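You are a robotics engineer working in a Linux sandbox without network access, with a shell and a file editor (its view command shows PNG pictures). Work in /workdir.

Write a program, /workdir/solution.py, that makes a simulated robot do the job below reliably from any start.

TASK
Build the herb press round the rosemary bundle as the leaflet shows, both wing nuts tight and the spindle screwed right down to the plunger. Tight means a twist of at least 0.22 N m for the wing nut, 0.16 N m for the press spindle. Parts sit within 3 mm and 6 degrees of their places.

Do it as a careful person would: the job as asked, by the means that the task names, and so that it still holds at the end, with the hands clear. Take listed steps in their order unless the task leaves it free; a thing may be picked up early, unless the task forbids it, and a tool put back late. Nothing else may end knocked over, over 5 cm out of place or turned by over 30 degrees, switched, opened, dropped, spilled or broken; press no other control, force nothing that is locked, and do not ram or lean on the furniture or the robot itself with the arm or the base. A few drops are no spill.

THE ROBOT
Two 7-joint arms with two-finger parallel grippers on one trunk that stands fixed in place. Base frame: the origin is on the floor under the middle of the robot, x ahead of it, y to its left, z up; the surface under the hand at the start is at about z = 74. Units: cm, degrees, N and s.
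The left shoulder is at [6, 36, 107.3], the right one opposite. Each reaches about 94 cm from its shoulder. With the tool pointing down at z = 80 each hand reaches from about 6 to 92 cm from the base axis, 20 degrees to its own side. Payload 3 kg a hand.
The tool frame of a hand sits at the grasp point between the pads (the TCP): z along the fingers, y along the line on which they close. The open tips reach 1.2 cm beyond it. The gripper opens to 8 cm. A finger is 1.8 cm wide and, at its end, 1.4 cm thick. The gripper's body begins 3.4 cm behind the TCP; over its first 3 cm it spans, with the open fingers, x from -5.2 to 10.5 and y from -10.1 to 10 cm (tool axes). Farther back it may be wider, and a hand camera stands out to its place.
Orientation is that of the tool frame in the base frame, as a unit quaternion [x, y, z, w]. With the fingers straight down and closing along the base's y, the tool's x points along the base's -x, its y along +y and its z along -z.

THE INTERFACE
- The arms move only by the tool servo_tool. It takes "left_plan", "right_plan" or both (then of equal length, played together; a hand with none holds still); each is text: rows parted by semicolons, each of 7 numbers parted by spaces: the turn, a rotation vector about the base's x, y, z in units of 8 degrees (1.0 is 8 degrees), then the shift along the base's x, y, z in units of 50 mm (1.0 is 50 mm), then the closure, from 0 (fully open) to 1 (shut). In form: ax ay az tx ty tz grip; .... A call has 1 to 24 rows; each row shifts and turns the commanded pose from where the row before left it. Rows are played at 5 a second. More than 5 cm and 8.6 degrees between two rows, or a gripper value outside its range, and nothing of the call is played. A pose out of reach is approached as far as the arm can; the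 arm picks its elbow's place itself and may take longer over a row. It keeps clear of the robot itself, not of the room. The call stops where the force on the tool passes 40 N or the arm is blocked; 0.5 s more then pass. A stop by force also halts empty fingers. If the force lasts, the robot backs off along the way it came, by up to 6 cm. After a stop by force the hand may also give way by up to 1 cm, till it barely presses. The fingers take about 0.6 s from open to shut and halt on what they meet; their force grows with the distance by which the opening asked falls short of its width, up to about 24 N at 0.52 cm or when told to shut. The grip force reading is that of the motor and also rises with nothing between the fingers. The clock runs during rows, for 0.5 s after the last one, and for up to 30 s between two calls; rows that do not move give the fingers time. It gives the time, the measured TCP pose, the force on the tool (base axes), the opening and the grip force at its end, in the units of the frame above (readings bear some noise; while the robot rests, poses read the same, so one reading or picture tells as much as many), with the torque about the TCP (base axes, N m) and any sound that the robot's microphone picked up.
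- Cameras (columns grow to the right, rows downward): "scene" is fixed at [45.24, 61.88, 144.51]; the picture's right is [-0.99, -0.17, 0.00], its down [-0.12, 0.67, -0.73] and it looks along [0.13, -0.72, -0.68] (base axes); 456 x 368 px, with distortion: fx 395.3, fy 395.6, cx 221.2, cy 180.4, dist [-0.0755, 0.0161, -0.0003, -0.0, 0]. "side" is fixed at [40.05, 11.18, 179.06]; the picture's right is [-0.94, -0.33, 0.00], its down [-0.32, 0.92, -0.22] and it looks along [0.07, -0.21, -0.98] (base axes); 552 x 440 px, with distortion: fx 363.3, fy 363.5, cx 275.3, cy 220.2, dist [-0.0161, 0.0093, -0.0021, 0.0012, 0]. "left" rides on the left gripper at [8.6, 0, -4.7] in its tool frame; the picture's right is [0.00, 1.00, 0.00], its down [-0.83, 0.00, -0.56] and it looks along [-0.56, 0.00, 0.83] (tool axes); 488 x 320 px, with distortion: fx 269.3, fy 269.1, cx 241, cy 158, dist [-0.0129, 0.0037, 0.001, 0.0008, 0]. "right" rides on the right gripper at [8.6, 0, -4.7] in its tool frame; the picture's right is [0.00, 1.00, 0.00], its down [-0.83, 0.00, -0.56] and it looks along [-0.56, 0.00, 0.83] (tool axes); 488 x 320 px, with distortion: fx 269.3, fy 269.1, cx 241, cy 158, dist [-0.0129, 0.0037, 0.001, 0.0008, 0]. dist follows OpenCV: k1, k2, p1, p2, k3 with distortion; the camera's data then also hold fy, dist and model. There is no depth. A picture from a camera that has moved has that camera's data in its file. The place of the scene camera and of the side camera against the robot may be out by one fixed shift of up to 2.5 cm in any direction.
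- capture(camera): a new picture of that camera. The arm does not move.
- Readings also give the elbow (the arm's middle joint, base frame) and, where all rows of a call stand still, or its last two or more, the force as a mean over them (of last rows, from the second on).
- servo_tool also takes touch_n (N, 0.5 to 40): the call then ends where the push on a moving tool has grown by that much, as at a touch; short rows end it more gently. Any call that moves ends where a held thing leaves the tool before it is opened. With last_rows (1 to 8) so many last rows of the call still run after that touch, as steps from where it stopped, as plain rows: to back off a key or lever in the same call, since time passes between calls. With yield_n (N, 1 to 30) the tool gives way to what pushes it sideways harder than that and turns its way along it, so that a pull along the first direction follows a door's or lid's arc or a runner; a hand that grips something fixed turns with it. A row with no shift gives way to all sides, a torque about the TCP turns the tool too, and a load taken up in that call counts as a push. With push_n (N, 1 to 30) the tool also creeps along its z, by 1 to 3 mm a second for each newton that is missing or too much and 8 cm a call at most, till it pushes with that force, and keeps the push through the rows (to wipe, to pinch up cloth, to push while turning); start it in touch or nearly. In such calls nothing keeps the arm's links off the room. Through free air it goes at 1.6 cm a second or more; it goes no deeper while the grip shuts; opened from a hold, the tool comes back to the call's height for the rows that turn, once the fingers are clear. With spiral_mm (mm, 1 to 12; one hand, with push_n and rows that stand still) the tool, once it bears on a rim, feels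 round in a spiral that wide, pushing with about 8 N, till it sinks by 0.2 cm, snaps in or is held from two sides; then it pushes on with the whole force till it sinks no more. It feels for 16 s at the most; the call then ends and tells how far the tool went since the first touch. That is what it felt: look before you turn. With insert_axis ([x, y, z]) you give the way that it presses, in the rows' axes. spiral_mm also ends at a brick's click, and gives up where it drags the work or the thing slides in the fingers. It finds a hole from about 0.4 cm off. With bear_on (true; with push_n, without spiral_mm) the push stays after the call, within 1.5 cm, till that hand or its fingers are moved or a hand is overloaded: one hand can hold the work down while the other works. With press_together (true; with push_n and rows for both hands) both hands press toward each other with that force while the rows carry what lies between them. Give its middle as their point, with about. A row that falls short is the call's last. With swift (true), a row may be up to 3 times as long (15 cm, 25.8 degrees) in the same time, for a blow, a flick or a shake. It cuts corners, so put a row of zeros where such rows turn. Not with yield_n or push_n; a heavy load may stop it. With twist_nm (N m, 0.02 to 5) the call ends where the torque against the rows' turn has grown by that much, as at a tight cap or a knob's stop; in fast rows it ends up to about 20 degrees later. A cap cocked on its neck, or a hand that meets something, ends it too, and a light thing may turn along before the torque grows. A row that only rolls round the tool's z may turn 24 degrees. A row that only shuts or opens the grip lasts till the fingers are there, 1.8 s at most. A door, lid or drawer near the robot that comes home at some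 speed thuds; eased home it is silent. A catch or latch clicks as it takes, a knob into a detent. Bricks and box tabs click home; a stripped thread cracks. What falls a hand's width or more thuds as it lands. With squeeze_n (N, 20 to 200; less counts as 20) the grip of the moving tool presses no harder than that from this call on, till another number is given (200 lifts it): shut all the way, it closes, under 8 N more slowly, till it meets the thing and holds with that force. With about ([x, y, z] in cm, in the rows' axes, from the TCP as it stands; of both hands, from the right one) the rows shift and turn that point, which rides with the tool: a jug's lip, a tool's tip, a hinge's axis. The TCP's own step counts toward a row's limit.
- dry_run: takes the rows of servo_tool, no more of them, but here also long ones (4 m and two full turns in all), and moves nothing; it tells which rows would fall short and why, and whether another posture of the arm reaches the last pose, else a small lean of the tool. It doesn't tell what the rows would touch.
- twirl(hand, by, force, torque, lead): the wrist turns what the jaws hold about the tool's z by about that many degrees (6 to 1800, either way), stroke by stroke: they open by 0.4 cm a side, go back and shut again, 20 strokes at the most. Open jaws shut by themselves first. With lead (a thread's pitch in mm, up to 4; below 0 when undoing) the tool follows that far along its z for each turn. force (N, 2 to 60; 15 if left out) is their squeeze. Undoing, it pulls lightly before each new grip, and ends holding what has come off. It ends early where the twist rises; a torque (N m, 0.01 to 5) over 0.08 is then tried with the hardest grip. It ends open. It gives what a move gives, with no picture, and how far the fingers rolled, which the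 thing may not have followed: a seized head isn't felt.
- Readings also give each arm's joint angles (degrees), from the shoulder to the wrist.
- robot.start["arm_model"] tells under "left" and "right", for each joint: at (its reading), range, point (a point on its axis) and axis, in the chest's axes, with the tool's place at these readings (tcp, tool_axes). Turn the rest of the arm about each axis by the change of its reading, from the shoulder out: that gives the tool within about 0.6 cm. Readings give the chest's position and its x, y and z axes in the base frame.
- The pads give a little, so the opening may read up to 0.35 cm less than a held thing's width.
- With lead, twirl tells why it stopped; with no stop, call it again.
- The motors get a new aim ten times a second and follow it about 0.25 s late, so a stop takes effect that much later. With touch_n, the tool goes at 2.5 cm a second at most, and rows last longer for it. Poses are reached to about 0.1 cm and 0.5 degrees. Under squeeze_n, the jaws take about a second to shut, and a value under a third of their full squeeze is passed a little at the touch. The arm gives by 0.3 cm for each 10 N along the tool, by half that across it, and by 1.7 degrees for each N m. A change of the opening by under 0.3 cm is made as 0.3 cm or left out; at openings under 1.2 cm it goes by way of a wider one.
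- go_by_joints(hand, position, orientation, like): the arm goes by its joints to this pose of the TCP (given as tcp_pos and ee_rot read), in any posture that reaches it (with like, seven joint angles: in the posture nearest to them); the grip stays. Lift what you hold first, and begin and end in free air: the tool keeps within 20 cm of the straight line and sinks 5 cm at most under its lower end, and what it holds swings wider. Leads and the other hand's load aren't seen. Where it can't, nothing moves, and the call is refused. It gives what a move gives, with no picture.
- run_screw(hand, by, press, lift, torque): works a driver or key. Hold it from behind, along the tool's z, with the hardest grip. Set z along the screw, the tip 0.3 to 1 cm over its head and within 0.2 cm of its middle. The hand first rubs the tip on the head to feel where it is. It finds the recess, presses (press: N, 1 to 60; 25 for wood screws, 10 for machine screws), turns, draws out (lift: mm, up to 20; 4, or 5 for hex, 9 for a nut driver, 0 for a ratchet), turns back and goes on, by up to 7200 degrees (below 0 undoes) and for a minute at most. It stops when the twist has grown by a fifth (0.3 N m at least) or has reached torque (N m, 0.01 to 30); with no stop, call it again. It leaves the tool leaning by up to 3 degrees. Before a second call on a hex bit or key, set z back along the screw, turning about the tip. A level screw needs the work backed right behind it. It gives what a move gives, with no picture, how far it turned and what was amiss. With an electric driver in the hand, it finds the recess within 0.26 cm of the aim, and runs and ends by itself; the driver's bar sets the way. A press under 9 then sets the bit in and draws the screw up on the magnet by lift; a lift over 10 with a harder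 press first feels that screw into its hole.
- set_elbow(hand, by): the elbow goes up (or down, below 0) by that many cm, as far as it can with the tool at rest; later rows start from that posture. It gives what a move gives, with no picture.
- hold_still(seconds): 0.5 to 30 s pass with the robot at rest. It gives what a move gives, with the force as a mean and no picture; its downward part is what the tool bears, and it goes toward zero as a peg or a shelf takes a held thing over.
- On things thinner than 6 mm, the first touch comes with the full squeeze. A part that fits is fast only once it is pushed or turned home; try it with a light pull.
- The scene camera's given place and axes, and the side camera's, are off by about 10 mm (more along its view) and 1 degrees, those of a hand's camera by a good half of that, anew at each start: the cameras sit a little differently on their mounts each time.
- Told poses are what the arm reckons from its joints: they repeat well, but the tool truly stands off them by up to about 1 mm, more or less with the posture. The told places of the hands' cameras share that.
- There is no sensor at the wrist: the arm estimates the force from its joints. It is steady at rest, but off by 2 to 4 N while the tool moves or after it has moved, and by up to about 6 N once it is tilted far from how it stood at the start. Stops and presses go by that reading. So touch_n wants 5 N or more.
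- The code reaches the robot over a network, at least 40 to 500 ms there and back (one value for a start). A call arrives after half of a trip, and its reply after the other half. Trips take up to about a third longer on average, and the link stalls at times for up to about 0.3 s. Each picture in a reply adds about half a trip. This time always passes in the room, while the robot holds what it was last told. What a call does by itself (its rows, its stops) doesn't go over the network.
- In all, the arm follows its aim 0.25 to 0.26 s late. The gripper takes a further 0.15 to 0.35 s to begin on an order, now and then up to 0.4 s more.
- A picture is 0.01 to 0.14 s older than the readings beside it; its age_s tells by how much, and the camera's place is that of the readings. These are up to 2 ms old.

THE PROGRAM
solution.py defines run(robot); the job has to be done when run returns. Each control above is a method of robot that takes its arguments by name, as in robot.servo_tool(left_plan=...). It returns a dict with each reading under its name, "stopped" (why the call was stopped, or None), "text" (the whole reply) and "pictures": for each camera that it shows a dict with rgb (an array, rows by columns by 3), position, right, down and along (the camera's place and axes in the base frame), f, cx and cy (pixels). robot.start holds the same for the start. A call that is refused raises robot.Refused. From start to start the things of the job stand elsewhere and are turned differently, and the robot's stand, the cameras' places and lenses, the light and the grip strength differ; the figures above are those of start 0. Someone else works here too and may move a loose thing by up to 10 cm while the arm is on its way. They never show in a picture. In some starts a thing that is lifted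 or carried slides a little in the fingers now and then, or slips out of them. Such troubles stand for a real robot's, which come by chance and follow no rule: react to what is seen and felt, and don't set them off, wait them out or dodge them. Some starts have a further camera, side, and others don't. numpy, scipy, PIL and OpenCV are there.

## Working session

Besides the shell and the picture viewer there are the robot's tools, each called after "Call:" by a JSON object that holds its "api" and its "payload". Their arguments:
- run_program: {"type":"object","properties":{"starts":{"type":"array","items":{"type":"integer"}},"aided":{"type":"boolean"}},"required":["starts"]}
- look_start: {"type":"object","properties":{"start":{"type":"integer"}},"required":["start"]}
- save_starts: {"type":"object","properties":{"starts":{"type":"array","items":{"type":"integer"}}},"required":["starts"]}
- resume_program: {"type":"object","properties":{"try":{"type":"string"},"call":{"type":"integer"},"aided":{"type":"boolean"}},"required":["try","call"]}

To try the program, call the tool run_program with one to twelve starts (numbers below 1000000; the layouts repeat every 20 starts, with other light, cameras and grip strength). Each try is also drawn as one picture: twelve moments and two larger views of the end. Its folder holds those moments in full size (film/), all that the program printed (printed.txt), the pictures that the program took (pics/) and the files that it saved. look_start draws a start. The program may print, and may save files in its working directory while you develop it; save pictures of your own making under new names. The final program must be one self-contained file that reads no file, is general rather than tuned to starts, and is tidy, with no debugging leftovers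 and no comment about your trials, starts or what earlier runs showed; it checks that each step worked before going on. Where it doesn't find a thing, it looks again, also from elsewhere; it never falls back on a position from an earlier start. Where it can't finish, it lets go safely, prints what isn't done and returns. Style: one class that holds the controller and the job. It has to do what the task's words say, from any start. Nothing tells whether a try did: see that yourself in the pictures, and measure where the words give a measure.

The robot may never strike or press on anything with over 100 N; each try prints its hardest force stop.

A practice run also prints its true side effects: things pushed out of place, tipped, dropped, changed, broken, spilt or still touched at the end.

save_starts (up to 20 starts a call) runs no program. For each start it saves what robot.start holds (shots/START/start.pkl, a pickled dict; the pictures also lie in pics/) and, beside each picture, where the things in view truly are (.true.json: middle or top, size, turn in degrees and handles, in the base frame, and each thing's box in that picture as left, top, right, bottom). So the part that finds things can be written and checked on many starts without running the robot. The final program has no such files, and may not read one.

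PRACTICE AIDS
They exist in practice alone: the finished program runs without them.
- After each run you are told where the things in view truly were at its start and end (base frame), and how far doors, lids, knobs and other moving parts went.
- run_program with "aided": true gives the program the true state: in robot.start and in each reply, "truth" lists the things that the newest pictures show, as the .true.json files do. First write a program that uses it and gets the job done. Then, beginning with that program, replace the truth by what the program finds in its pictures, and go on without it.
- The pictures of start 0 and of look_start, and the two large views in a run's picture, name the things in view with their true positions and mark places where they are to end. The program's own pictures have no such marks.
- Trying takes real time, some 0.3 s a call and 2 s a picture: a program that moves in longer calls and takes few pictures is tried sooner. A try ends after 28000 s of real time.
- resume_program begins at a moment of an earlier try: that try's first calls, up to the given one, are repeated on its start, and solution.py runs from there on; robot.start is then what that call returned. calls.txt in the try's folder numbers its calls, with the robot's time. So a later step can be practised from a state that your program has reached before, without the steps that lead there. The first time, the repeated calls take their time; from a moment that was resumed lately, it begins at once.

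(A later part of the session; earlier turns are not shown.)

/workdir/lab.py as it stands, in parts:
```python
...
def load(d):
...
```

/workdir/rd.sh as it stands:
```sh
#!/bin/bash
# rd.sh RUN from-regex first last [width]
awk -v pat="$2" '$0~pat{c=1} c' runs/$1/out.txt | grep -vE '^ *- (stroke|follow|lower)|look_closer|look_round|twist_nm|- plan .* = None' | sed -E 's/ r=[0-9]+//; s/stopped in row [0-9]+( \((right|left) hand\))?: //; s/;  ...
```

Call:
{"api": "run_program", "payload": {"starts": [432,433,434,435,436,437,438,439,440,442,446,447], "aided": true}}

```text
start 432: the program ran to its end; ended at 1226 s after 576 calls; force stops 0; side effects: none; picture: runs/042_start432/film.png
truly, at the start (base frame, cm): press base middle [70.9, -12.4, 81.5], turned 165.0 degrees; drip pan middle [55.3, 11.2, 76.4], turned 95.0 degrees; drain disc middle [72.6, 29.9, 75.8], turned 137.0 degrees; sieve tube middle [66.3, 5.8, 77.8], turned -154.0 degrees; rosemary bundle middle [76.9, 19.1, 77.3], turned 71.0 degrees; red plunger middle [84.5, 13.6, 76.5], turned 76.0 degrees; wooden crossbar middle [59.9, -41.9, 75.7], turned -95.0 degrees; black sleeve middle [78.5, -35.4, 80.3], turned -95.0 degrees; black sleeve middle [77.9, -42.4, 80.3], turned -95.0 degrees; wing nut middle [72.1, -36.6, 75.6], turned 16.0 degrees; wing nut middle [67.6, -47.8, 75.6], turned 135.0 degrees; press spindle middle [75.2, -57.8, 75.9], turned -90.0 degrees; parts board middle [70.7, -43.8, 76.1], turned -95.0 degrees
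truly, at the end (base frame, cm): press base middle [69.0, -10.2, 81.5], turned 157.0 degrees; drip pan middle [69.0, -10.2, 77.2], turned 127.0 degrees; drain disc middle [69.0, -10.3, 77.0], turned -162.0 degrees; sieve tube middle [69.0, -10.2, 80.2], turned -125.0 degrees; rosemary bundle middle [69.0, -10.2, 79.7], turned 58.0 degrees; red plunger middle [69.0, -10.2, 83.9], turned 31.0 degrees; wooden crossbar middle [69.1, -10.1, 87.5], turned -23.0 degrees; black sleeve middle [61.8, -7.1, 81.1], turned -87.0 degrees; black sleeve middle [76.2, -13.1, 81.1], turned -100.0 degrees; wing nut middle [76.2, -13.2, 89.1], turned 93.0 degrees; wing nut middle [61.8, -7.2, 89.1], turned 125.0 degrees; press spindle middle [69.1, -10.1, 89.8], turned 139.0 degrees; parts board middle [70.7, -43.8, 76.1], turned -95.0 degrees; folded teal t-shirt middle [75.4, 59.6, 76.9], turned -89.0 degrees
The press is built, with both wing nuts and the spindle tight.
t 1226.0 real 4481 MB 314

start 433: the program ran to its end; ended at 1069 s after 535 calls; force stops 0; side effects: none; picture: runs/042_start433/film.png
truly, at the start (base frame, cm): press base middle [55.3, 9.6, 81.5], turned -129.0 degrees; drip pan middle [50.7, 34.7, 76.4], turned -88.0 degrees; drain disc middle [52.0, 46.3, 75.8], turned -170.0 degrees; sieve tube middle [63.1, 50.5, 77.8], turned -157.0 degrees; rosemary bundle middle [69.4, 41.7, 77.3], turned -138.0 degrees; red plunger middle [68.2, 30.6, 76.5], turned -47.0 degrees; wooden crossbar middle [51.1, -20.0, 75.7], turned 83.0 degrees; black sleeve middle [65.4, -9.0, 80.3], turned -85.0 degrees; black sleeve middle [65.9, -15.9, 80.3], turned -85.0 degrees; wing nut middle [59.1, -9.2, 75.6], turned -26.0 degrees; wing nut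 middle [60.1, -19.5, 75.6], turned 21.0 degrees; press spindle middle [69.6, -21.6, 76.4], turned 119.0 degrees; parts board middle [59.1, -18.5, 76.1], turned -85.0 degrees; parts board middle [58.4, 41.0, 74.4], turned -88.0 degrees; leaflet middle [90.3, 3.2, 87.3], turned -85.0 degrees
truly, at the end (base frame, cm): press base middle [55.3, 9.5, 81.5], turned -129.0 degrees; drip pan middle [55.2, 9.5, 77.2], turned -170.0 degrees; drain disc middle [55.2, 9.5, 77.0], turned 123.0 degrees; sieve tube middle [55.2, 9.6, 80.2], turned -115.0 degrees; rosemary bundle middle [55.3, 9.6, 79.7], turned -177.0 degrees; red plunger middle [55.2, 9.6, 83.9], turned -82.0 degrees; wooden crossbar middle [55.3, 9.5, 87.5], turned 51.0 degrees; black sleeve middle [60.2, 15.6, 81.1], turned -91.0 degrees; black sleeve middle [50.4, 3.5, 81.1], turned -91.0 degrees; wing nut middle [50.4, 3.4, 89.1], turned -62.0 degrees; wing nut middle [60.2, 15.6, 89.1], turned -66.0 degrees; press spindle middle [55.3, 9.5, 89.8], turned -173.0 degrees; parts board middle [58.4, 41.0, 74.4], turned -88.0 degrees; parts board middle [59.1, -18.5, 76.1], turned -85.0 degrees
The press is built, with both wing nuts and the spindle tight.
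t 1068.5 real 4234 MB 300

start 434: the program ran to its end; ended at 1022 s after 537 calls; force stops 0; side effects: none; picture: runs/042_start434/film.png
truly, at the start (base frame, cm): press base middle [62.6, -4.4, 81.5], turned -74.0 degrees; drip pan middle [52.1, 27.4, 76.4], turned 69.0 degrees; drain disc middle [57.6, 40.7, 75.7], turned -149.0 degrees; sieve tube middle [67.0, 41.8, 77.5], turned 7.0 degrees; rosemary bundle middle [74.9, 32.2, 77.3], turned -19.0 degrees; red plunger middle [75.0, 13.5, 76.5], turned -16.0 degrees; wooden crossbar middle [59.8, -41.6, 75.7], turned -56.0 degrees; black sleeve middle [72.1, -23.5, 80.3], turned -86.0 degrees; black sleeve middle [72.6, -30.5, 80.3], turned -86.0 degrees; wing nut middle [65.8, -24.8, 75.6], turned 48.0 degrees; wing nut middle [62.0, -29.5, 75.6], turned -16.0 degrees; press spindle middle [73.7, -42.7, 76.4], turned 138.0 degrees; parts board middle [65.9, 26.7, 74.4], turned -90.0 degrees; parts board middle [65.7, -32.9, 76.1], turned -86.0 degrees
truly, at the end (base frame, cm): press base middle [62.3, -2.6, 81.5], turned -79.0 degrees; drip pan middle [62.2, -2.6, 77.2], turned 70.0 degrees; drain disc middle [62.2, -2.6, 77.0], turned 118.0 degrees; sieve tube middle [62.2, -2.6, 80.2], turned -5.0 degrees; rosemary bundle middle [62.3, -2.7, 79.7], turned -8.0 degrees; red plunger middle [62.2, -2.6, 83.9], turned -2.0 degrees; wooden crossbar middle [62.3, -2.6, 87.5], turned -78.0 degrees; black sleeve middle [63.8, -10.2, 81.1], turned -88.0 degrees; black sleeve middle [60.7, 5.0, 81.1], turned -89.0 degrees; wing nut middle [63.8, -10.3, 89.1], turned -87.0 degrees; wing nut middle [60.7, 5.0, 89.1], turned -75.0 degrees; press spindle middle [62.3, -2.6, 89.8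], turned 129.0 degrees; parts board middle [65.7, -32.9, 76.1], turned -86.0 degrees; parts board middle [65.9, 26.7, 74.4], turned -90.0 degrees; folded teal t-shirt middle [70.3, 69.6, 76.9], turned -89.0 degrees; folded grey t-shirt middle [72.0, 70.1, 74.9], turned -91.0 degrees
The press is built, with both wing nuts and the spindle tight.
t 1021.7 real 4091 MB 285

start 435: the program ran to its end; ended at 1434 s after 626 calls; force stops 0; side effects: none; picture: runs/042_start435/film.png
truly, at the start (base frame, cm): press base middle [70.5, 7.0, 81.5], turned -127.0 degrees; drip pan middle [61.1, 42.9, 76.4], turned 44.0 degrees; drain disc middle [77.2, 45.0, 75.8], turned 176.0 degrees; sieve tube middle [84.4, 43.8, 77.8], turned -7.0 degrees; rosemary bundle middle [86.2, 36.0, 77.3], turned 174.0 degrees; red plunger middle [87.4, 25.1, 76.5], turned -139.0 degrees; wooden crossbar middle [58.9, -25.3, 75.5], turned 79.0 degrees; black sleeve middle [83.8, -13.5, 80.3], turned -97.0 degrees; black sleeve middle [83.0, -20.4, 80.3], turned -97.0 degrees; wing nut middle [71.6, -13.7, 75.6], turned -180.0 degrees; wing nut middle [66.7, -19.1, 75.6], turned 83.0 degrees; press spindle middle [75.6, -33.8, 76.2], turned -81.0 degrees; parts board middle [75.8, -21.6, 76.1], turned -97.0 degrees; folded teal t-shirt middle [80.3, 79.6, 76.9], turned -89.0 degrees; folded grey t-shirt middle [82.0, 80.1, 74.9], turned -91.0 degrees
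truly, at the end (base frame, cm): press base middle [63.3, 7.9, 81.5], turned -128.0 degrees; drip pan middle [63.2, 7.9, 77.2], turned 115.0 degrees; drain disc middle [63.3, 7.9, 77.0], turned 174.0 degrees; sieve tube middle [63.3, 7.9, 80.2], turned -83.0 degrees; rosemary bundle middle [63.4, 8.0, 79.7], turned 176.0 degrees; red plunger middle [63.4, 7.9, 83.9], turned -126.0 degrees; wooden crossbar middle [63.2, 7.9, 87.5], turned 53.0 degrees; black sleeve middle [58.5, 1.7, 81.1], turned -94.0 degrees; black sleeve middle [68.0, 14.0, 81.1], turned -94.0 degrees; wing nut middle [68.0, 14.1, 89.1], turned -48.0 degrees; wing nut middle [58.5, 1.7, 89.1], turned 110.0 degrees; press spindle middle [63.2, 7.9, 89.8], turned 128.0 degrees; parts board middle [75.9, 37.5, 74.4], turned -93.0 degrees
The press is built, with both wing nuts and the spindle tight.
t 1433.3 real 4782 MB 309

start 436: the program ran to its end; ended at 1074 s after 589 calls; force stops 0; side effects: none; picture: runs/042_start436/film.png
truly, at the start (base frame, cm): press base middle [68.8, 1.9, 81.5], turned -27.0 degrees; drip pan middle [59.2, 20.5, 76.4], turned -2.0 degrees; drain disc middle [55.7, 43.4, 75.8], turned 166.0 degrees; sieve tube middle [73.3, 43.8, 77.8], turned 30.0 degrees; rosemary bundle middle [70.6, 26.9, 77.3], turned -53.0 degrees; red plunger middle [74.7, 17.5, 76.2], turned -12.0 degrees; wooden crossbar middle [49.6, -16.2, 75.5], turned -97.0 degrees; black sleeve middle [72.6, -18.1, 80.3], turned -97.0 degrees; black sleeve middle [71.6, -25.0, 80.3], turned -97.0 degrees; wing nut middle [63.9, -18.2, 75.6], turned 70.0 degrees; wing nut middle [59.9, -32.0, 75.6], turned 118.0 degrees; press spindle middle [68.8, -36.6, 76.4],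 turned 144.0 degrees; parts board middle [64.2, 32.9, 74.4], turned -94.0 degrees; parts board middle [64.4, -26.1, 76.1], turned -97.0 degrees
truly, at the end (base frame, cm): press base middle [68.7, 1.9, 81.5], turned -27.0 degrees; drip pan middle [68.8, 1.9, 77.2], turned 3.0 degrees; drain disc middle [68.8, 1.9, 77.0], turned 144.0 degrees; sieve tube middle [68.8, 2.0, 80.2], turned 4.0 degrees; rosemary bundle middle [68.6, 2.0, 79.7], turned -60.0 degrees; red plunger middle [68.8, 2.0, 83.9], turned 46.0 degrees; wooden crossbar middle [68.8, 1.8, 87.5], turned -28.0 degrees; black sleeve middle [61.9, 5.5, 81.1], turned -95.0 degrees; black sleeve middle [75.7, -1.8, 81.1], turned -96.0 degrees; wing nut middle [75.7, -1.7, 89.1], turned -82.0 degrees; wing nut middle [61.8, 5.5, 89.1], turned 93.0 degrees; press spindle middle [68.8, 1.8, 89.8], turned -67.0 degrees; parts board middle [64.2, 32.9, 74.4], turned -94.0 degrees; parts board middle [64.4, -26.1, 76.1], turned -97.0 degrees
The press is built, with both wing nuts and the spindle tight.
t 1074.2 real 4147 MB 313

start 437: the program ran to its end; ended at 1075 s after 585 calls; force stops 0; side effects: none; picture: runs/042_start437/film.png
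truly, at the start (base frame, cm): press base middle [60.1, 10.7, 81.5], turned -11.0 degrees; drip pan middle [58.8, 29.8, 76.4], turned -84.0 degrees; drain disc middle [73.8, 49.7, 75.8], turned -110.0 degrees; sieve tube middle [57.2, 43.0, 77.8], turned 116.0 degrees; rosemary bundle middle [71.3, 38.7, 77.3], turned -39.0 degrees; red plunger middle [79.2, 36.0, 76.5], turned -127.0 degrees; wooden crossbar middle [55.8, -21.4, 75.7], turned -91.0 degrees; black sleeve middle [73.9, -13.7, 80.3], turned -91.0 degrees; black sleeve middle [73.8, -20.7, 80.3], turned -91.0 degrees; wing nut middle [61.5, -19.0, 75.6], turned -143.0 degrees; wing nut middle [60.9, -24.2, 75.6], turned -68.0 degrees; press spindle middle [62.0, -32.2, 76.4], turned 92.0 degrees; parts board middle [65.5, 40.0, 74.4], turned -84.0 degrees; parts board middle [66.7, -22.6, 76.1], turned -91.0 degrees
truly, at the end (base frame, cm): press base middle [60.1, 10.6, 81.5], turned -11.0 degrees; drip pan middle [60.0, 10.6, 77.2], turned -21.0 degrees; drain disc middle [60.0, 10.5, 77.0], turned -90.0 degrees; sieve tube middle [60.1, 10.6, 80.2], turned 2.0 degrees; rosemary bundle middle [60.1, 10.7, 79.7], turned -51.0 degrees; red plunger middle [60.2, 10.6, 83.9], turned 168.0 degrees; wooden crossbar middle [60.0, 10.7, 87.5], turned -11.0 degrees; black sleeve middle [52.5, 12.1, 81.1], turned -94.0 degrees; black sleeve middle [67.7, 9.2, 81.1], turned -92.0 degrees; wing nut middle [52.4, 12.1, 89.1], turned 118.0 degrees; wing nut middle [67.7, 9.2, 89.1], turned 100.0 degrees; press spindle middle [60.0, 10.7, 89.8], turned -104.0 degrees; parts board middle [65.5, 40.0, 74.4], turned -84.0 degrees; parts board middle [66.8, -22.6, 76.1], turned -91.0 degrees
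The press is built, with both wing nuts and the spindle tight.
t 1075.4 real 4331 MB 304

start 438: the program ran to its end; ended at 1141 s after 566 calls; force stops 1, the hardest at 40 N; side effects: none; picture: runs/042_start438/film.png
truly, at the start (base frame, cm): press base middle [68.6, -13.6, 81.5], turned 38.0 degrees; drip pan middle [76.0, 9.6, 76.4], turned 85.0 degrees; drain disc middle [53.7, 31.8, 75.8], turned -114.0 degrees; sieve tube middle [61.7, 27.4, 77.8], turned -172.0 degrees; rosemary bundle middle [63.6, 17.3, 77.3], turned -40.0 degrees; red plunger middle [66.2, 10.4, 76.5], turned -91.0 degrees; wooden crossbar middle [49.8, -47.7, 75.6], turned 106.0 degrees; black sleeve middle [72.2, -32.5, 80.3], turned -87.0 degrees; black sleeve middle [72.6, -39.4, 80.3], turned -87.0 degrees; wing nut middle [53.5, -29.4, 75.6], turned 161.0 degrees; wing nut middle [60.2, -40.0, 75.6], turned 105.0 degrees; press spindle middle [66.0, -50.1, 76.5], turned -94.0 degrees; parts board middle [65.7, -41.9, 76.1], turned -87.0 degrees; parts board middle [63.4, 19.5, 74.4], turned -91.0 degrees
truly, at the end (base frame, cm): press base middle [67.3, -12.7, 81.5], turned 37.0 degrees; drip pan middle [67.4, -12.7, 77.2], turned 131.0 degrees; drain disc middle [67.3, -12.7, 77.0], turned -162.0 degrees; sieve tube middle [67.3, -12.7, 80.2], turned -128.0 degrees; rosemary bundle middle [67.4, -12.6, 79.7], turned -73.0 degrees; red plunger middle [67.3, -12.6, 83.9], turned -112.0 degrees; wooden crossbar middle [67.4, -12.7, 87.5], turned 38.0 degrees; black sleeve middle [73.5, -8.0, 81.1], turned -89.0 degrees; black sleeve middle [61.1, -17.4, 81.1], turned -88.0 degrees; wing nut middle [73.5, -7.9, 89.1], turned -88.0 degrees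; wing nut middle [61.1, -17.4, 89.1], turned -85.0 degrees; press spindle middle [67.3, -12.7, 89.8], turned -113.0 degrees; parts board middle [65.7, -42.1, 76.1], turned -86.0 degrees; folded teal t-shirt middle [70.3, 59.6, 76.9], turned -89.0 degrees; folded grey t-shirt middle [72.0, 60.1, 74.9], turned -91.0 degrees; parts board middle [63.4, 19.5, 74.4], turned -91.0 degrees
The press is built, with both wing nuts and the spindle tight.
t 1141.2 real 4468 MB 326

start 439: the program ran to its end; ended at 1313 s after 584 calls; force stops 1, the hardest at 40 N; side effects: none; picture: runs/042_start439/film.png
truly, at the start (base frame, cm): press base middle [69.2, 9.0, 81.5], turned 0.0 degrees; drip pan middle [62.1, 25.7, 76.4], turned -59.0 degrees; drain disc middle [50.1, 48.5, 75.8], turned 41.0 degrees; sieve tube middle [59.6, 51.5, 77.5], turned -11.0 degrees; rosemary bundle middle [66.4, 40.6, 77.3], turned -164.0 degrees; red plunger middle [76.4, 31.0, 76.5], turned 42.0 degrees; wooden crossbar middle [50.5, -11.4, 75.7], turned -116.0 degrees; black sleeve middle [72.4, -12.1, 80.3], turned -90.0 degrees; black sleeve middle [72.4, -19.1, 80.3], turned -90.0 degrees; wing nut middle [62.3, -6.1, 74.8], turned -159.0 degrees; wing nut middle [60.1, -22.8, 75.6], turned -2.0 degrees; press spindle middle [64.5, -34.7, 75.9], turned -25.0 degrees; parts board middle [64.6, 36.3, 74.4], turned -91.0 degrees; parts board middle [65.4, -21.1, 76.1], turned -90.0 degrees
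truly, at the end (base frame, cm): press base middle [62.4, 8.3, 81.5], turned -13.0 degrees; drip pan middle [62.4, 8.4, 77.2], turned -42.0 degrees; drain disc middle [62.4, 8.4, 77.0], turned 10.0 degrees; sieve tube middle [62.4, 8.4, 80.2], turned -43.0 degrees; rosemary bundle middle [62.5, 8.6, 79.7], turned 174.0 degrees; red plunger middle [62.4, 8.4, 83.9], turned -6.0 degrees; wooden crossbar middle [62.4, 8.3, 87.5], turned 167.0 degrees; black sleeve middle [54.7, 10.1, 81.1], turned -93.0 degrees; black sleeve middle [70.0, 6.6, 81.1], turned -98.0 degrees; wing nut middle [69.9, 6.6, 89.1], turned 95.0 degrees; wing nut middle [54.8, 10.1, 89.1], turned 141.0 degrees; press spindle middle [62.4, 8.3, 89.8], turned -130.0 degrees; parts board middle [64.6, 36.3, 74.4], turned -91.0 degrees; parts board middle [65.3, -22.2, 76.1], turned -90.0 degrees
The press is built, with both wing nuts and the spindle tight.
t 1312.7 real 4838 MB 303

start 440: the program ran to its end; ended at 1420 s after 717 calls; force stops 1, the hardest at 40 N; side effects: none; picture: runs/042_start440/film.png
truly, at the start (base frame, cm): press base middle [67.1, -14.5, 81.5], turned 77.0 degrees; drip pan middle [47.1, 20.8, 76.4], turned -82.0 degrees; drain disc middle [72.7, 10.5, 75.8], turned 24.0 degrees; sieve tube middle [60.8, 27.9, 77.8], turned 63.0 degrees; rosemary bundle middle [69.9, 19.7, 77.3], turned 152.0 degrees; red plunger middle [63.9, 8.5, 76.5], turned -78.0 degrees; wooden crossbar middle [49.8, -44.9, 75.7], turned -86.0 degrees; black sleeve middle [67.2, -35.6, 80.3], turned -86.0 degrees; black sleeve middle [67.7, -42.6, 80.3], turned -86.0 degrees; wing nut middle [61.2, -33.8, 75.6], turned -163.0 degrees; wing nut middle [61.7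, -42.4, 75.6], turned 18.0 degrees; press spindle middle [77.1, -46.2, 76.0], turned 22.0 degrees; parts board middle [60.8, -45.1, 76.1], turned -86.0 degrees; parts board middle [59.1, 16.7, 74.4], turned -78.0 degrees; leaflet middle [93.9, -10.9, 87.3], turned -93.0 degrees
truly, at the end (base frame, cm): press base middle [65.9, -12.3, 81.5], turned 74.0 degrees; drip pan middle [66.0, -12.3, 77.2], turned -110.0 degrees; drain disc middle [66.0, -12.2, 77.0], turned -15.0 degrees; sieve tube middle [66.1, -12.2, 80.2], turned 53.0 degrees; rosemary bundle middle [66.1, -12.3, 79.7], turned 146.0 degrees; red plunger middle [66.0, -12.2, 83.9], turned -50.0 degrees; wooden crossbar middle [65.9, -12.2, 87.5], turned -105.0 degrees; black sleeve middle [63.7, -19.8, 81.1], turned -83.0 degrees; black sleeve middle [68.1, -4.8, 81.1], turned -82.0 degrees; wing nut middle [68.0, -4.8, 89.1], turned -84.0 degrees; wing nut middle [63.8, -19.8, 89.1], turned -88.0 degrees; press spindle middle [65.9, -12.2, 89.8], turned -17.0 degrees; parts board middle [61.5, -44.3, 76.1], turned -86.0 degrees; folded teal t-shirt middle [65.3, 59.6, 76.9], turned -89.0 degrees; folded grey t-shirt middle [67.0, 60.1, 74.9], turned -91.0 degrees
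The press is built, with both wing nuts and the spindle tight.
t 1420.1 real 4794 MB 354

start 442: the program ran to its end; ended at 960 s after 512 calls; force stops 0; side effects: none; picture: runs/042_start442/film.png
truly, at the start (base frame, cm): press base middle [59.2, 6.9, 81.5], turned -162.0 degrees; drip pan middle [41.6, 32.2, 76.4], turned 89.0 degrees; drain disc middle [61.1, 45.4, 75.8], turned 11.0 degrees; sieve tube middle [52.5, 36.2, 77.8], turned -72.0 degrees; rosemary bundle middle [61.4, 36.2, 77.3], turned -134.0 degrees; red plunger middle [61.3, 27.1, 76.5], turned 116.0 degrees; wooden crossbar middle [44.9, -23.6, 75.7], turned 104.0 degrees; black sleeve middle [63.3, -22.1, 80.3], turned -99.0 degrees; black sleeve middle [62.2, -29.0, 80.3], turned -99.0 degrees; wing nut middle [54.5, -18.1, 75.6], turned -127.0 degrees; wing nut middle [56.0, -29.4, 75.6], turned -130.0 degrees; press spindle middle [72.4, -31.3, 75.9], turned 174.0 degrees; parts board middle [51.7, 36.3, 74.4], turned -90.0 degrees; parts board middle [55.0, -29.9, 76.1], turned -99.0 degrees; leaflet middle [87.5, 0.2, 87.3], turned -93.0 degrees
truly, at the end (base frame, cm): press base middle [59.1, 6.9, 81.5], turned -161.0 degrees; drip pan middle [59.1, 6.9, 77.2], turned 93.0 degrees; drain disc middle [59.1, 6.9, 77.0], turned -39.0 degrees; sieve tube middle [59.0, 7.0, 80.2], turned -58.0 degrees; rosemary bundle middle [59.1, 7.0, 79.7], turned -104.0 degrees; red plunger middle [58.9, 7.0, 83.9], turned 153.0 degrees; wooden crossbar middle [59.0, 6.8, 87.5], turned 18.0 degrees; black sleeve middle [66.5, 9.3, 81.1], turned -103.0 degrees; black sleeve middle [51.8, 4.4, 81.1], turned -104.0 degrees; wing nut middle [66.5, 9.4, 89.1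], turned 107.0 degrees; wing nut middle [51.7, 4.4, 89.1], turned 122.0 degrees; press spindle middle [59.0, 6.8, 89.8], turned 143.0 degrees; parts board middle [51.7, 36.3, 74.4], turned -90.0 degrees; parts board middle [55.0, -29.9, 76.1], turned -99.0 degrees; folded teal t-shirt middle [60.3, 74.6, 76.9], turned -89.0 degrees; folded grey t-shirt middle [62.0, 75.1, 74.9], turned -91.0 degrees
The press is built, with both wing nuts and the spindle tight.
t 959.7 real 3872 MB 296

start 446: the program ran to its end; ended at 992 s after 478 calls; force stops 0; side effects: none; picture: runs/042_start446/film.png
truly, at the start (base frame, cm): press base middle [71.8, -2.2, 81.5], turned 108.0 degrees; drip pan middle [57.2, 23.2, 76.4], turned 96.0 degrees; drain disc middle [53.4, 40.1, 75.7], turned -138.0 degrees; sieve tube middle [54.3, 12.6, 77.5], turned -79.0 degrees; rosemary bundle middle [79.1, 30.3, 77.3], turned 176.0 degrees; red plunger middle [79.1, 19.4, 76.5], turned -163.0 degrees; wooden crossbar middle [59.4, -37.8, 75.7], turned 115.0 degrees; black sleeve middle [75.5, -22.1, 80.3], turned -80.0 degrees; black sleeve middle [76.7, -29.0, 80.3], turned -80.0 degrees; wing nut middle [62.1, -22.3, 75.6], turned -58.0 degrees; wing nut middle [67.6, -32.1, 75.9], turned -80.0 degrees; press spindle middle [69.8, -40.8, 76.4], turned 114.0 degrees; parts board middle [69.1, 26.7, 74.4], turned -89.0 degrees; parts board middle [70.2, -32.2, 76.1], turned -80.0 degrees
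truly, at the end (base frame, cm): press base middle [71.8, -2.2, 81.5], turned 108.0 degrees; drip pan middle [71.7, -2.2, 77.2], turned 120.0 degrees; drain disc middle [71.8, -2.2, 77.0], turned -152.0 degrees; sieve tube middle [71.8, -2.3, 80.2], turned -114.0 degrees; rosemary bundle middle [71.9, -2.3, 79.7], turned -172.0 degrees; red plunger middle [71.8, -2.2, 83.9], turned -169.0 degrees; wooden crossbar middle [71.8, -2.2, 87.5], turned 109.0 degrees; black sleeve middle [69.4, 5.2, 81.1], turned -73.0 degrees; black sleeve middle [74.3, -9.6, 81.1], turned -80.0 degrees; wing nut middle [69.4, 5.2, 89.1], turned 110.0 degrees; wing nut middle [74.2, -9.6, 89.1], turned -91.0 degrees; press spindle middle [71.8, -2.2, 89.8], turned -87.0 degrees; parts board middle [70.2, -32.7, 76.1], turned -80.0 degrees; parts board middle [69.1, 26.7, 74.4], turned -89.0 degrees
The press is built, with both wing nuts and the spindle tight.
t 991.7 real 3842 MB 299

start 447: the program ran to its end; ended at 1059 s after 555 calls; force stops 0; side effects: none; picture: runs/042_start447/film.png
truly, at the start (base frame, cm): press base middle [70.0, 1.4, 81.5], turned -156.0 degrees; drip pan middle [57.9, 27.9, 76.4], turned 33.0 degrees; drain disc middle [77.1, 35.9, 75.8], turned 119.0 degrees; sieve tube middle [83.6, 24.0, 77.8], turned 109.0 degrees; rosemary bundle middle [73.5, 24.4, 77.3], turned 87.0 degrees; red plunger middle [74.2, 18.5, 76.5], turned -91.0 degrees; wooden crossbar middle [59.4, -30.6, 75.7], turned 98.0 degrees; black sleeve middle [76.9, -16.3, 80.3], turned -84.0 degrees; black sleeve middle [77.7, -23.2, 80.3], turned -84.0 degrees; wing nut middle [65.5, -12.7, 75.6], turned -63.0 degrees; wing nut middle [68.6, -19.0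, 75.6], turned 124.0 degrees; press spindle middle [76.8, -37.0, 76.4], turned 126.0 degrees; parts board middle [70.9, -26.0, 76.1], turned -84.0 degrees; parts board middle [71.3, 27.5, 74.4], turned -91.0 degrees
truly, at the end (base frame, cm): press base middle [64.6, 2.6, 81.5], turned -150.0 degrees; drip pan middle [64.6, 2.5, 77.2], turned -66.0 degrees; drain disc middle [64.6, 2.5, 77.0], turned 63.0 degrees; sieve tube middle [64.7, 2.5, 80.2], turned 151.0 degrees; rosemary bundle middle [64.8, 2.5, 79.7], turned 124.0 degrees; red plunger middle [64.8, 2.4, 83.9], turned -56.0 degrees; wooden crossbar middle [64.6, 2.6, 87.5], turned 30.0 degrees; black sleeve middle [57.9, -1.3, 81.1], turned -81.0 degrees; black sleeve middle [71.4, 6.4, 81.1], turned -91.0 degrees; wing nut middle [57.8, -1.3, 89.1], turned 110.0 degrees; wing nut middle [71.4, 6.5, 89.1], turned 97.0 degrees; press spindle middle [64.6, 2.6, 89.8], turned -76.0 degrees; parts board middle [71.3, 27.5, 74.4], turned -91.0 degrees; parts board middle [70.8, -25.9, 76.1], turned -84.0 degrees
The press is built, with both wing nuts and the spindle tight.
t 1059.4 real 4275 MB 286
```

```bash
cd /workdir && ls runs/042_start439 && python an.py '042_*' 2>&1 | cut -c1-220; ./rd.sh 042_start439 'install bundle' 1 50 220
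```

```text
calls.txt
film
film.png
log.pkl
out.txt
pics
printed.txt
solution.py
042_start432 
  base: g 
  pan t99 n43: el g >base 
  disc t140 n64: g >pan i- 
  bundle t226 n113: F el g >tube g MISS(nut) 
  plunger t327 n162: F(nut) el g >tube 
  crossbar t459 n230: MISS(crossbar) c- g- F g >base 
  nut t512 n260: g >block g >base F screw+ 
  nut t717 n356: F g MISS(spindle) sd >board F(spindle) g >block g >base F screw+ 
  spindle t1034 n501: g >crossbar g F screw+ 
  end 1226.0 real 4481 []
042_start433 
  plunger t211 n111: g- F el g >tube 
  sleeve t297 n158: g >base el 
  nut t403 n219: F g >block el g >base F screw+ 
  nut t622 n327: F g >board g >block g >base F screw+ 
  spindle t884 n455: g >crossbar g F screw+ el 
  end 1068.5 real 4234 []
042_start434 
  base: g el 
  tube t158 n84: g >disc MISS(nut) F(nut) el 
  bundle t206 n111: F el MISS(plunger) g >tube F(plunger) 
  nut t406 n229: g >block el g >base F screw+ 
  nut t602 n328: F g >block g >base F screw+ 
  spindle t816 n434: F g sd >board c- F g >crossbar g F screw+ 
  end 1021.7 real 4091 []
042_start435 
  base: el g 
  pan t115 n45: g >base i- 
  bundle t248 n112: el g >tube SLIP124 p- F g >tube 
  nut t532 n248: F el g >block el g >base F screw+ 
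  nut t776 n352: F g >board g >block SLIP392 p- F g >block g >board g >base F screw+ 
  spindle t1194 n532: F g >crossbar g F screw+ el 
  end 1433.3 real 4782 []
042_start436 
  pan t34 n27: el g SLIP37 F g >base el 
  bundle t177 n101: F g >tube el 
  crossbar t329 n194: g sd >board c- F el g >base 
  nut t396 n239: F g >block g >base F screw+ 
  nut t602 n345: F g >board g >block g >base F screw+ 
  spindle t843 n472: F g sd >board MISS(spindle) c- F g >crossbar g F screw+ 
  end 1074.2 real 4147 []
042_start437 
  tube t123 n67: g >disc i- i- 
  bundle t198 n117: el g SLIP126 F g >tube 
  sleeve t291 n176: g >base el 
  crossbar t362 n218: g SLIP226 F MISS(spindle) F(spindle) g >base 
  nut t432 n259: F g sd >board c- F g >block g >base F screw+ 
  nut t679 n389: F el g >block g >base F screw+ 
  spindle t895 n498: g >crossbar g F screw+ 
  end 1075.4 real 4331 []
042_start438 
  base: F(bundle) g FORCE43 
  tube t185 n90: F g >disc 
  nut t409 n219: F g MISS(spindle) >board F(spindle) el g >block g >base F screw+ 
  nut t681 n352: F g >board p- sd >board p- >board p- >board p- >board p- >board MISS(nut) c- F g >base F screw+ 
  spindle t933 n472: g sd >board g >crossbar g F screw+ 
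  end 1141.2 real 4468 []
042_start439 
  base: el g el g el 
  tube t215 n99: g >disc el 
  bundle t251 n119: g >tube MISS(nut) F(nut) el 
  nut t474 n232: g >board el g >block g >base FORCE290 F screw+ 
  nut t737 n351: F SLIP363 g sd >board m- MISS(nut) c- F el SLIP403 g >block MISS(spindle) c- F(spindle) F g >base F screw+ 
  spindle t1109 n508: g >crossbar g F screw+ 
  end 1312.7 real 4838 []
042_start440 
  base: g 
  tube t163 n82: MISS(tube) c- g- F g >disc 
  sleeve t306 n167: g MISS(spindle) >base F(spindle) MISS(nut) F(nut) MISS(nut) 
  sleeve t369 n200: F(nut) g >base 
  nut t447 n245: g >board p- sd >block p- >block p- >block p- >block p- >board p- >board p- >board p- >board p- >board p- >board p- >board p- >board p- >board g >block el g >base F screw+ 
  nut t683 n364: c- g- F g SLIP384 F MISS(spindle) g sd >board MISS(nut) c- F(spindle) F FORCE451 g >block SLIP457 p- F g sd >board p- >board p- >board p- >board p- >board p- >board p- >board p- >board p- >board p- >boar
  spindle t1236 n631: g >crossbar g F screw+ 
  end 1420.1 real 4794 []
042_start442 
  pan t33 n27: F el MISS(disc) el el g >base F(disc) 
  bundle t178 n100: F g >tube g 
  nut t377 n225: F g >block g >base F screw+ 
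  nut t581 n333: F g >block g >base F screw+ 
  spindle t787 n439: g >crossbar g F screw+ 
  end 959.7 real 3872 []
042_start446 
  crossbar t332 n171: g >base el 
  nut t367 n191: F g >base F screw+ 
  nut t547 n274: F g >block g >base F screw+ 
  spindle t772 n378: g >block el MISS(spindle) c- F g >crossbar g F screw+ 
  end 991.7 real 3842 []
042_start447 
  base: el g el 
  tube t164 n84: F g >disc 
  bundle t204 n109: F g >tube 
  crossbar t359 n200: g >base el 
  nut t391 n221: F g >block g >base F screw+ 
  nut t596 n328: F g >board el g >block g >base F screw+ 
  spindle t849 n456: g sd >board c- F g >crossbar g F screw+ 
  end 1059.4 real 4275 []
> install bundle [66.52 40.60 77.36] tilt 0.0 sc 0.83 ERR [0.12 -0.00 0.06] ttilt 0 on tube [0.0 0.0 0.0] t=251.4 n=119
  - plan bundle list330 = way(l [66.5 40.6 78.8] lean 0 roll 2 str 52 glean 0 at [0.0 0.0 3.9] cost 0.0) 
  > grasp bundle way(l [66.5 40.6 78.8] lean 0 roll 2 str 52 glean 0 at [0.0 0.0 3.9] cost 0.0) t=251.4 n=121
    - confirm bundle view36 = True bundle [66.51 40.55 77.30] tilt 0.0 sc 0.83 ERR [0.11 -0.05 -0.00] ttilt 0 rate 0.92
    . 124 l1  p=[66.61, 40.59, 83.17] F=[-0.4, -1.5, -0.6] M=-0.25 w=6.76 g=0.0  
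    . 125 l10 {'touch_n': 9} p=[66.51, 40.58, 78.61] F=[0.7, -0.5, 0.0] M=-0.25 w=6.76 g=0.1  
    . 126 l1 {'squeeze_n': 20} p=[66.51, 40.58, 78.62] F=[0.8, -0.5, 0.1] M=-0.26 w=4.08 g=19.2  
  < grasp = True 
  . 127 l5 {'touch_n': 15} p=[66.48, 40.56, 84.67] F=[-0.2, -1.8, -1.9] M=-0.22 w=4.08 g=18.9  
  - measure_load view37 = True bundle [66.51 40.51 83.27] tilt 0.1 sc 0.83 ERR [0.11 -0.09 -0.03] ttilt 0 held [0.00 0.00 3.90] ax [0.00 -0.00 -1.00] 1.10 []
  > put on tube [0.0 0.0 0.0] t=269.2 n=128
    MISSED view38 nut [60.21 -22.69 75.64] tilt 86.8 sc 0.00 ERR [0.11 0.11 0.04] ttilt 90
    - measure_load view38 = True bundle [62.41 8.12 88.21] tilt 0.2 sc 0.83 ERR [0.01 -0.08 -0.09] ttilt 0 held [0.00 0.00 3.90] ax [0.00 -0.00 -1.00] 1.07 [0.88]
    . 132 l1  p=[62.46, 8.29, 89.59] F=[-0.2, -2.1, -1.1] M=-0.15 w=4.08 g=19.3  
    > insert left [62.44 8.16 84.80] on tube [0.0 0.0 0.0] [0.00 0.00 0.00] t=275.2 n=132
      . 133 l5 {'touch_n': 8} p=[62.46, 8.24, 87.69] F=[-0.2, -1.8, 0.3] M=-0.04 w=4.07 g=19.4  
        . 134 l17 {'touch_n': 6} p=[62.46, 8.22, 84.65] F=[-1.0, -2.4, -0.6] M=-0.06 w=4.07 g=19.2  
    < insert = True 
  < put = True 
  > let_go on tube [0.0 0.0 0.0] t=281.3 n=134
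    . 135 l1  p=[62.46, 8.22, 84.66] F=[-0.9, -2.4, -0.1] M=-0.06 w=6.76 g=0.1  
    . 137 l1  p=[62.47, 8.22, 91.58] F=[-0.1, -1.6, -0.3] M=-0.25 w=7.96 g=0.0  
    - confirm bundle view39 = True bundle [62.43 8.21 79.70] tilt 0.0 sc 0.83 ERR [0.03 -0.09 0.00] ttilt 0 rate 1.08
  < let_go = None 
  > find nut [60.21 -22.69 75.64] tilt 86.8 sc 0.00 ERR [0.11 0.11 0.04] ttilt 90 t=286.3 n=138
  < find = True nut [60.17 -22.66 75.67] tilt 90.4 ERR [0.07 0.14 0.07] ttilt 90
  > centre_bundle bundle [62.43 8.21 79.70] tilt 0.0 ERR [0.03 -0.09 0.00] ttilt 0 t=302.7 n=145
      . 146 elbow right [24.41, -38.31, 134.21] t=307.3 ['right hand out of reach, approached as far as the arm can: row 1']
  < centre_bundle = None 
< install = None 
> install plunger [76.52 30.98 76.59] tilt 0.0 sc 1.18 ERR [0.12 0.08 0.09] ttilt 0 on tube [0.0 0.0 5.0] t=319.0 n=152
  - plan plunger list140 = way(l [76.5 31.0 77.5] lean 0 roll 35 str 63 glean 0 at [0.0 0.0 2.6] cost 0.4) 
  > grasp plunger way(l [76.5 31.0 77.5] lean 0 roll 35 str 63 glean 0 at [0.0 0.0 2.6] cost 0.4) t=326.3 n=155
    - confirm plunger view46 = True plunger [76.54 30.91 76.48] tilt 0.0 sc 1.18 ERR [0.14 0.01 -0.02] ttilt 0 rate 1.27
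    . 158 l1  p=[76.59, 30.96, 81.9] F=[-0.3, -1.0, -1.1] M=-0.2 w=4.71 g=0.0  
    . 159 l10 {'touch_n': 9} p=[76.57, 30.97, 77.43] F=[-1.3, -1.7, -1.4] M=-0.1 w=4.71 g=0.1  
    . 160 l1 {'squeeze_n': 200} p=[76.56, 30.98, 77.43] F=[-1.5, -1.7, -1.3] M=-0.11 w=1.79 g=24.2  
  < grasp = True 
  . 161 l6 {'touch_n': 15} p=[76.53, 30.98, 83.41] F=[0.3, -1.3, -2.2] M=-0.07 w=1.79 g=24.4  
  - measure_load view47 = True plunger [76.53 30.96 82.50] tilt 0.2 sc 1.18 ERR [0.13 -0.04 0.00] ttilt 0 held [0.00 0.00 2.60] ax [0.00 0.00 -1.00] 1.20 []
  > put on tube [0.0 0.0 5.0] t=342.4 n=162
    - measure_load view48 = True plunger [62.41 8.32 87.42] tilt 0.4 sc 1.18 ERR [0.11 -0.18 0.02] ttilt 1 held [0.00 0.00 2.60] ax [0.00 0.00 -1.00] 1.18 [0.87]
    . 166 l1  p=[62.47, 8.29, 88.25] F=[-0.4, -0.7, -0.7] M=-0.09 w=1.79 g=24.2  
    > insert left [62.42 8.19 84.90] on tube [0.0 0.0 5.0] [0.00 0.00 0.00] t=348.0 n=166
      . 167 l5 {'touch_n': 8} p=[62.49, 8.31, 86.38] F=[0.2, -1.5, 0.1] M=-0.14 w=1.79 g=24.2  
        . 168 l11 {'touch_n': 6} p=[62.47, 8.27, 84.82] F=[-0.8, -2.2, 2.2] M=-0.12 w=1.79 g=24.0  
    < insert = True 
  < put = True 
  > let_go on tube [0.0 0.0 5.0] t=353.0 n=168
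    . 169 l1  p=[62.47, 8.26, 84.72] F=[-0.3, -1.9, 0.9] M=-0.06 w=4.79 g=0.0  
```

```bash
cd /workdir && cat > t86.py <<'EOF'
import pickle,sys,numpy as np
import types
run=sys.argv[1]
L=pickle.load(open(f'runs/{run}/log.pkl','rb'))
names=['press base','drip pan','drain disc','sieve tube','rosemary bundle','red plunger']
last=None
for k,v in enumerate(L['views']):
    T={t['name']:t for t in (v['truth'] or [])}
    if all(n in T for n in names[:1]+names[3:5]) and np.linalg.norm(np.subtract(T['sieve tube']['centre'],T['press base']['centre'])[:2])<1:
        row=' '.join(f"{n.split()[-1]} {T[n]['centre'][0]:.1f},{T[n]['centre'][1]:.1f}" if n in T else '-' for n in names)
        if row!=last: print(k,v['n'],v['t'],row)
        last=row
EOF
python t86.py 042_start439 | cut -c1-200; python - <<'EOF'
import pickle
L=pickle.load(open('/workdir/runs/042_start439/log.pkl','rb'))
print(L['views'][-1]['truth'][:6])
EOF
```

```text
34 112 239.7 base 62.4,8.2 pan 62.4,8.2 disc 62.4,8.2 tube 62.4,8.3 bundle 66.4,40.6 plunger 76.4,30.9
35 119 251.4 base 62.4,8.2 pan 62.4,8.2 disc 62.3,8.3 tube 62.4,8.3 bundle 66.4,40.6 plunger 76.4,30.9
38 131 273.4 base 62.4,8.2 pan 62.4,8.2 disc 62.3,8.3 tube 62.4,8.3 bundle 62.4,8.2 plunger 76.4,30.9
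39 138 286.3 base 62.4,8.2 pan 62.4,8.2 disc 62.3,8.3 tube 62.4,8.3 bundle 62.4,8.3 plunger 76.4,30.9
47 162 342.4 base 62.4,8.2 pan 62.4,8.2 disc 62.3,8.3 tube 62.4,8.3 bundle 62.4,8.3 plunger 76.4,31.0
48 165 346.1 base 62.4,8.2 pan 62.4,8.2 disc 62.3,8.3 tube 62.4,8.3 bundle 62.4,8.3 plunger 62.3,8.5
49 172 358.0 base 62.4,8.2 pan 62.4,8.2 disc 62.3,8.3 tube 62.4,8.3 bundle 62.4,8.3 plunger 62.4,8.4
73 347 730.4 base 62.3,8.4 pan 62.4,8.4 disc 62.4,8.5 tube 62.4,8.5 bundle 62.4,8.5 plunger 62.4,8.5
105 504 1102.2 base 62.4,8.3 pan 62.4,8.4 disc 62.4,8.4 tube 62.4,8.5 bundle 62.5,8.6 plunger 62.4,8.4
111 531 1165.3 base 62.4,8.3 pan 62.4,8.4 disc 62.4,8.4 tube 62.4,8.4 bundle 62.5,8.6 plunger 62.4,8.4
[{'name': 'press base', 'centre': [62.4, 8.3, 81.5], 'size': [20.0, 12.8, 15.0], 'yaw': -13.0, 'tilt': 0, 'foot_top_z': [74.0, 89.0]}, {'name': 'drip pan', 'centre': [62.4, 8.4, 77.2], 'size': [10.2, 10.2, 3.2], 'yaw': -42.0, 'tilt': 0, 'foot_top_z': [75.6, 78.8]}, {'name': 'drain disc', 'centre': [62.4, 8.4, 77.0], 'size': [6.0, 6.0, 2.1], 'yaw': 10.0, 'tilt': 0, 'foot_top_z': [76.0, 78.1]}, {'name': 'sieve tube', 'centre': [62.4, 8.4, 80.2], 'size': [5.0, 5.0, 6.0], 'yaw': -43.0, 'tilt': 0, 'foot_top_z': [77.2, 83.2]}, {'name': 'rosemary bundle', 'centre': [62.5, 8.6, 79.7], 'size': [4.1, 4.1, 5.0], 'yaw': 174.0, 'tilt': 0, 'foot_top_z': [77.2, 82.2]}, {'name': 'red plunger', 'centre': [62.4, 8.4, 83.9], 'size': [4.3, 4.3, 3.4], 'yaw': -6.0, 'tilt': 0, 'foot_top_z': [82.2, 85.6]}]
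```

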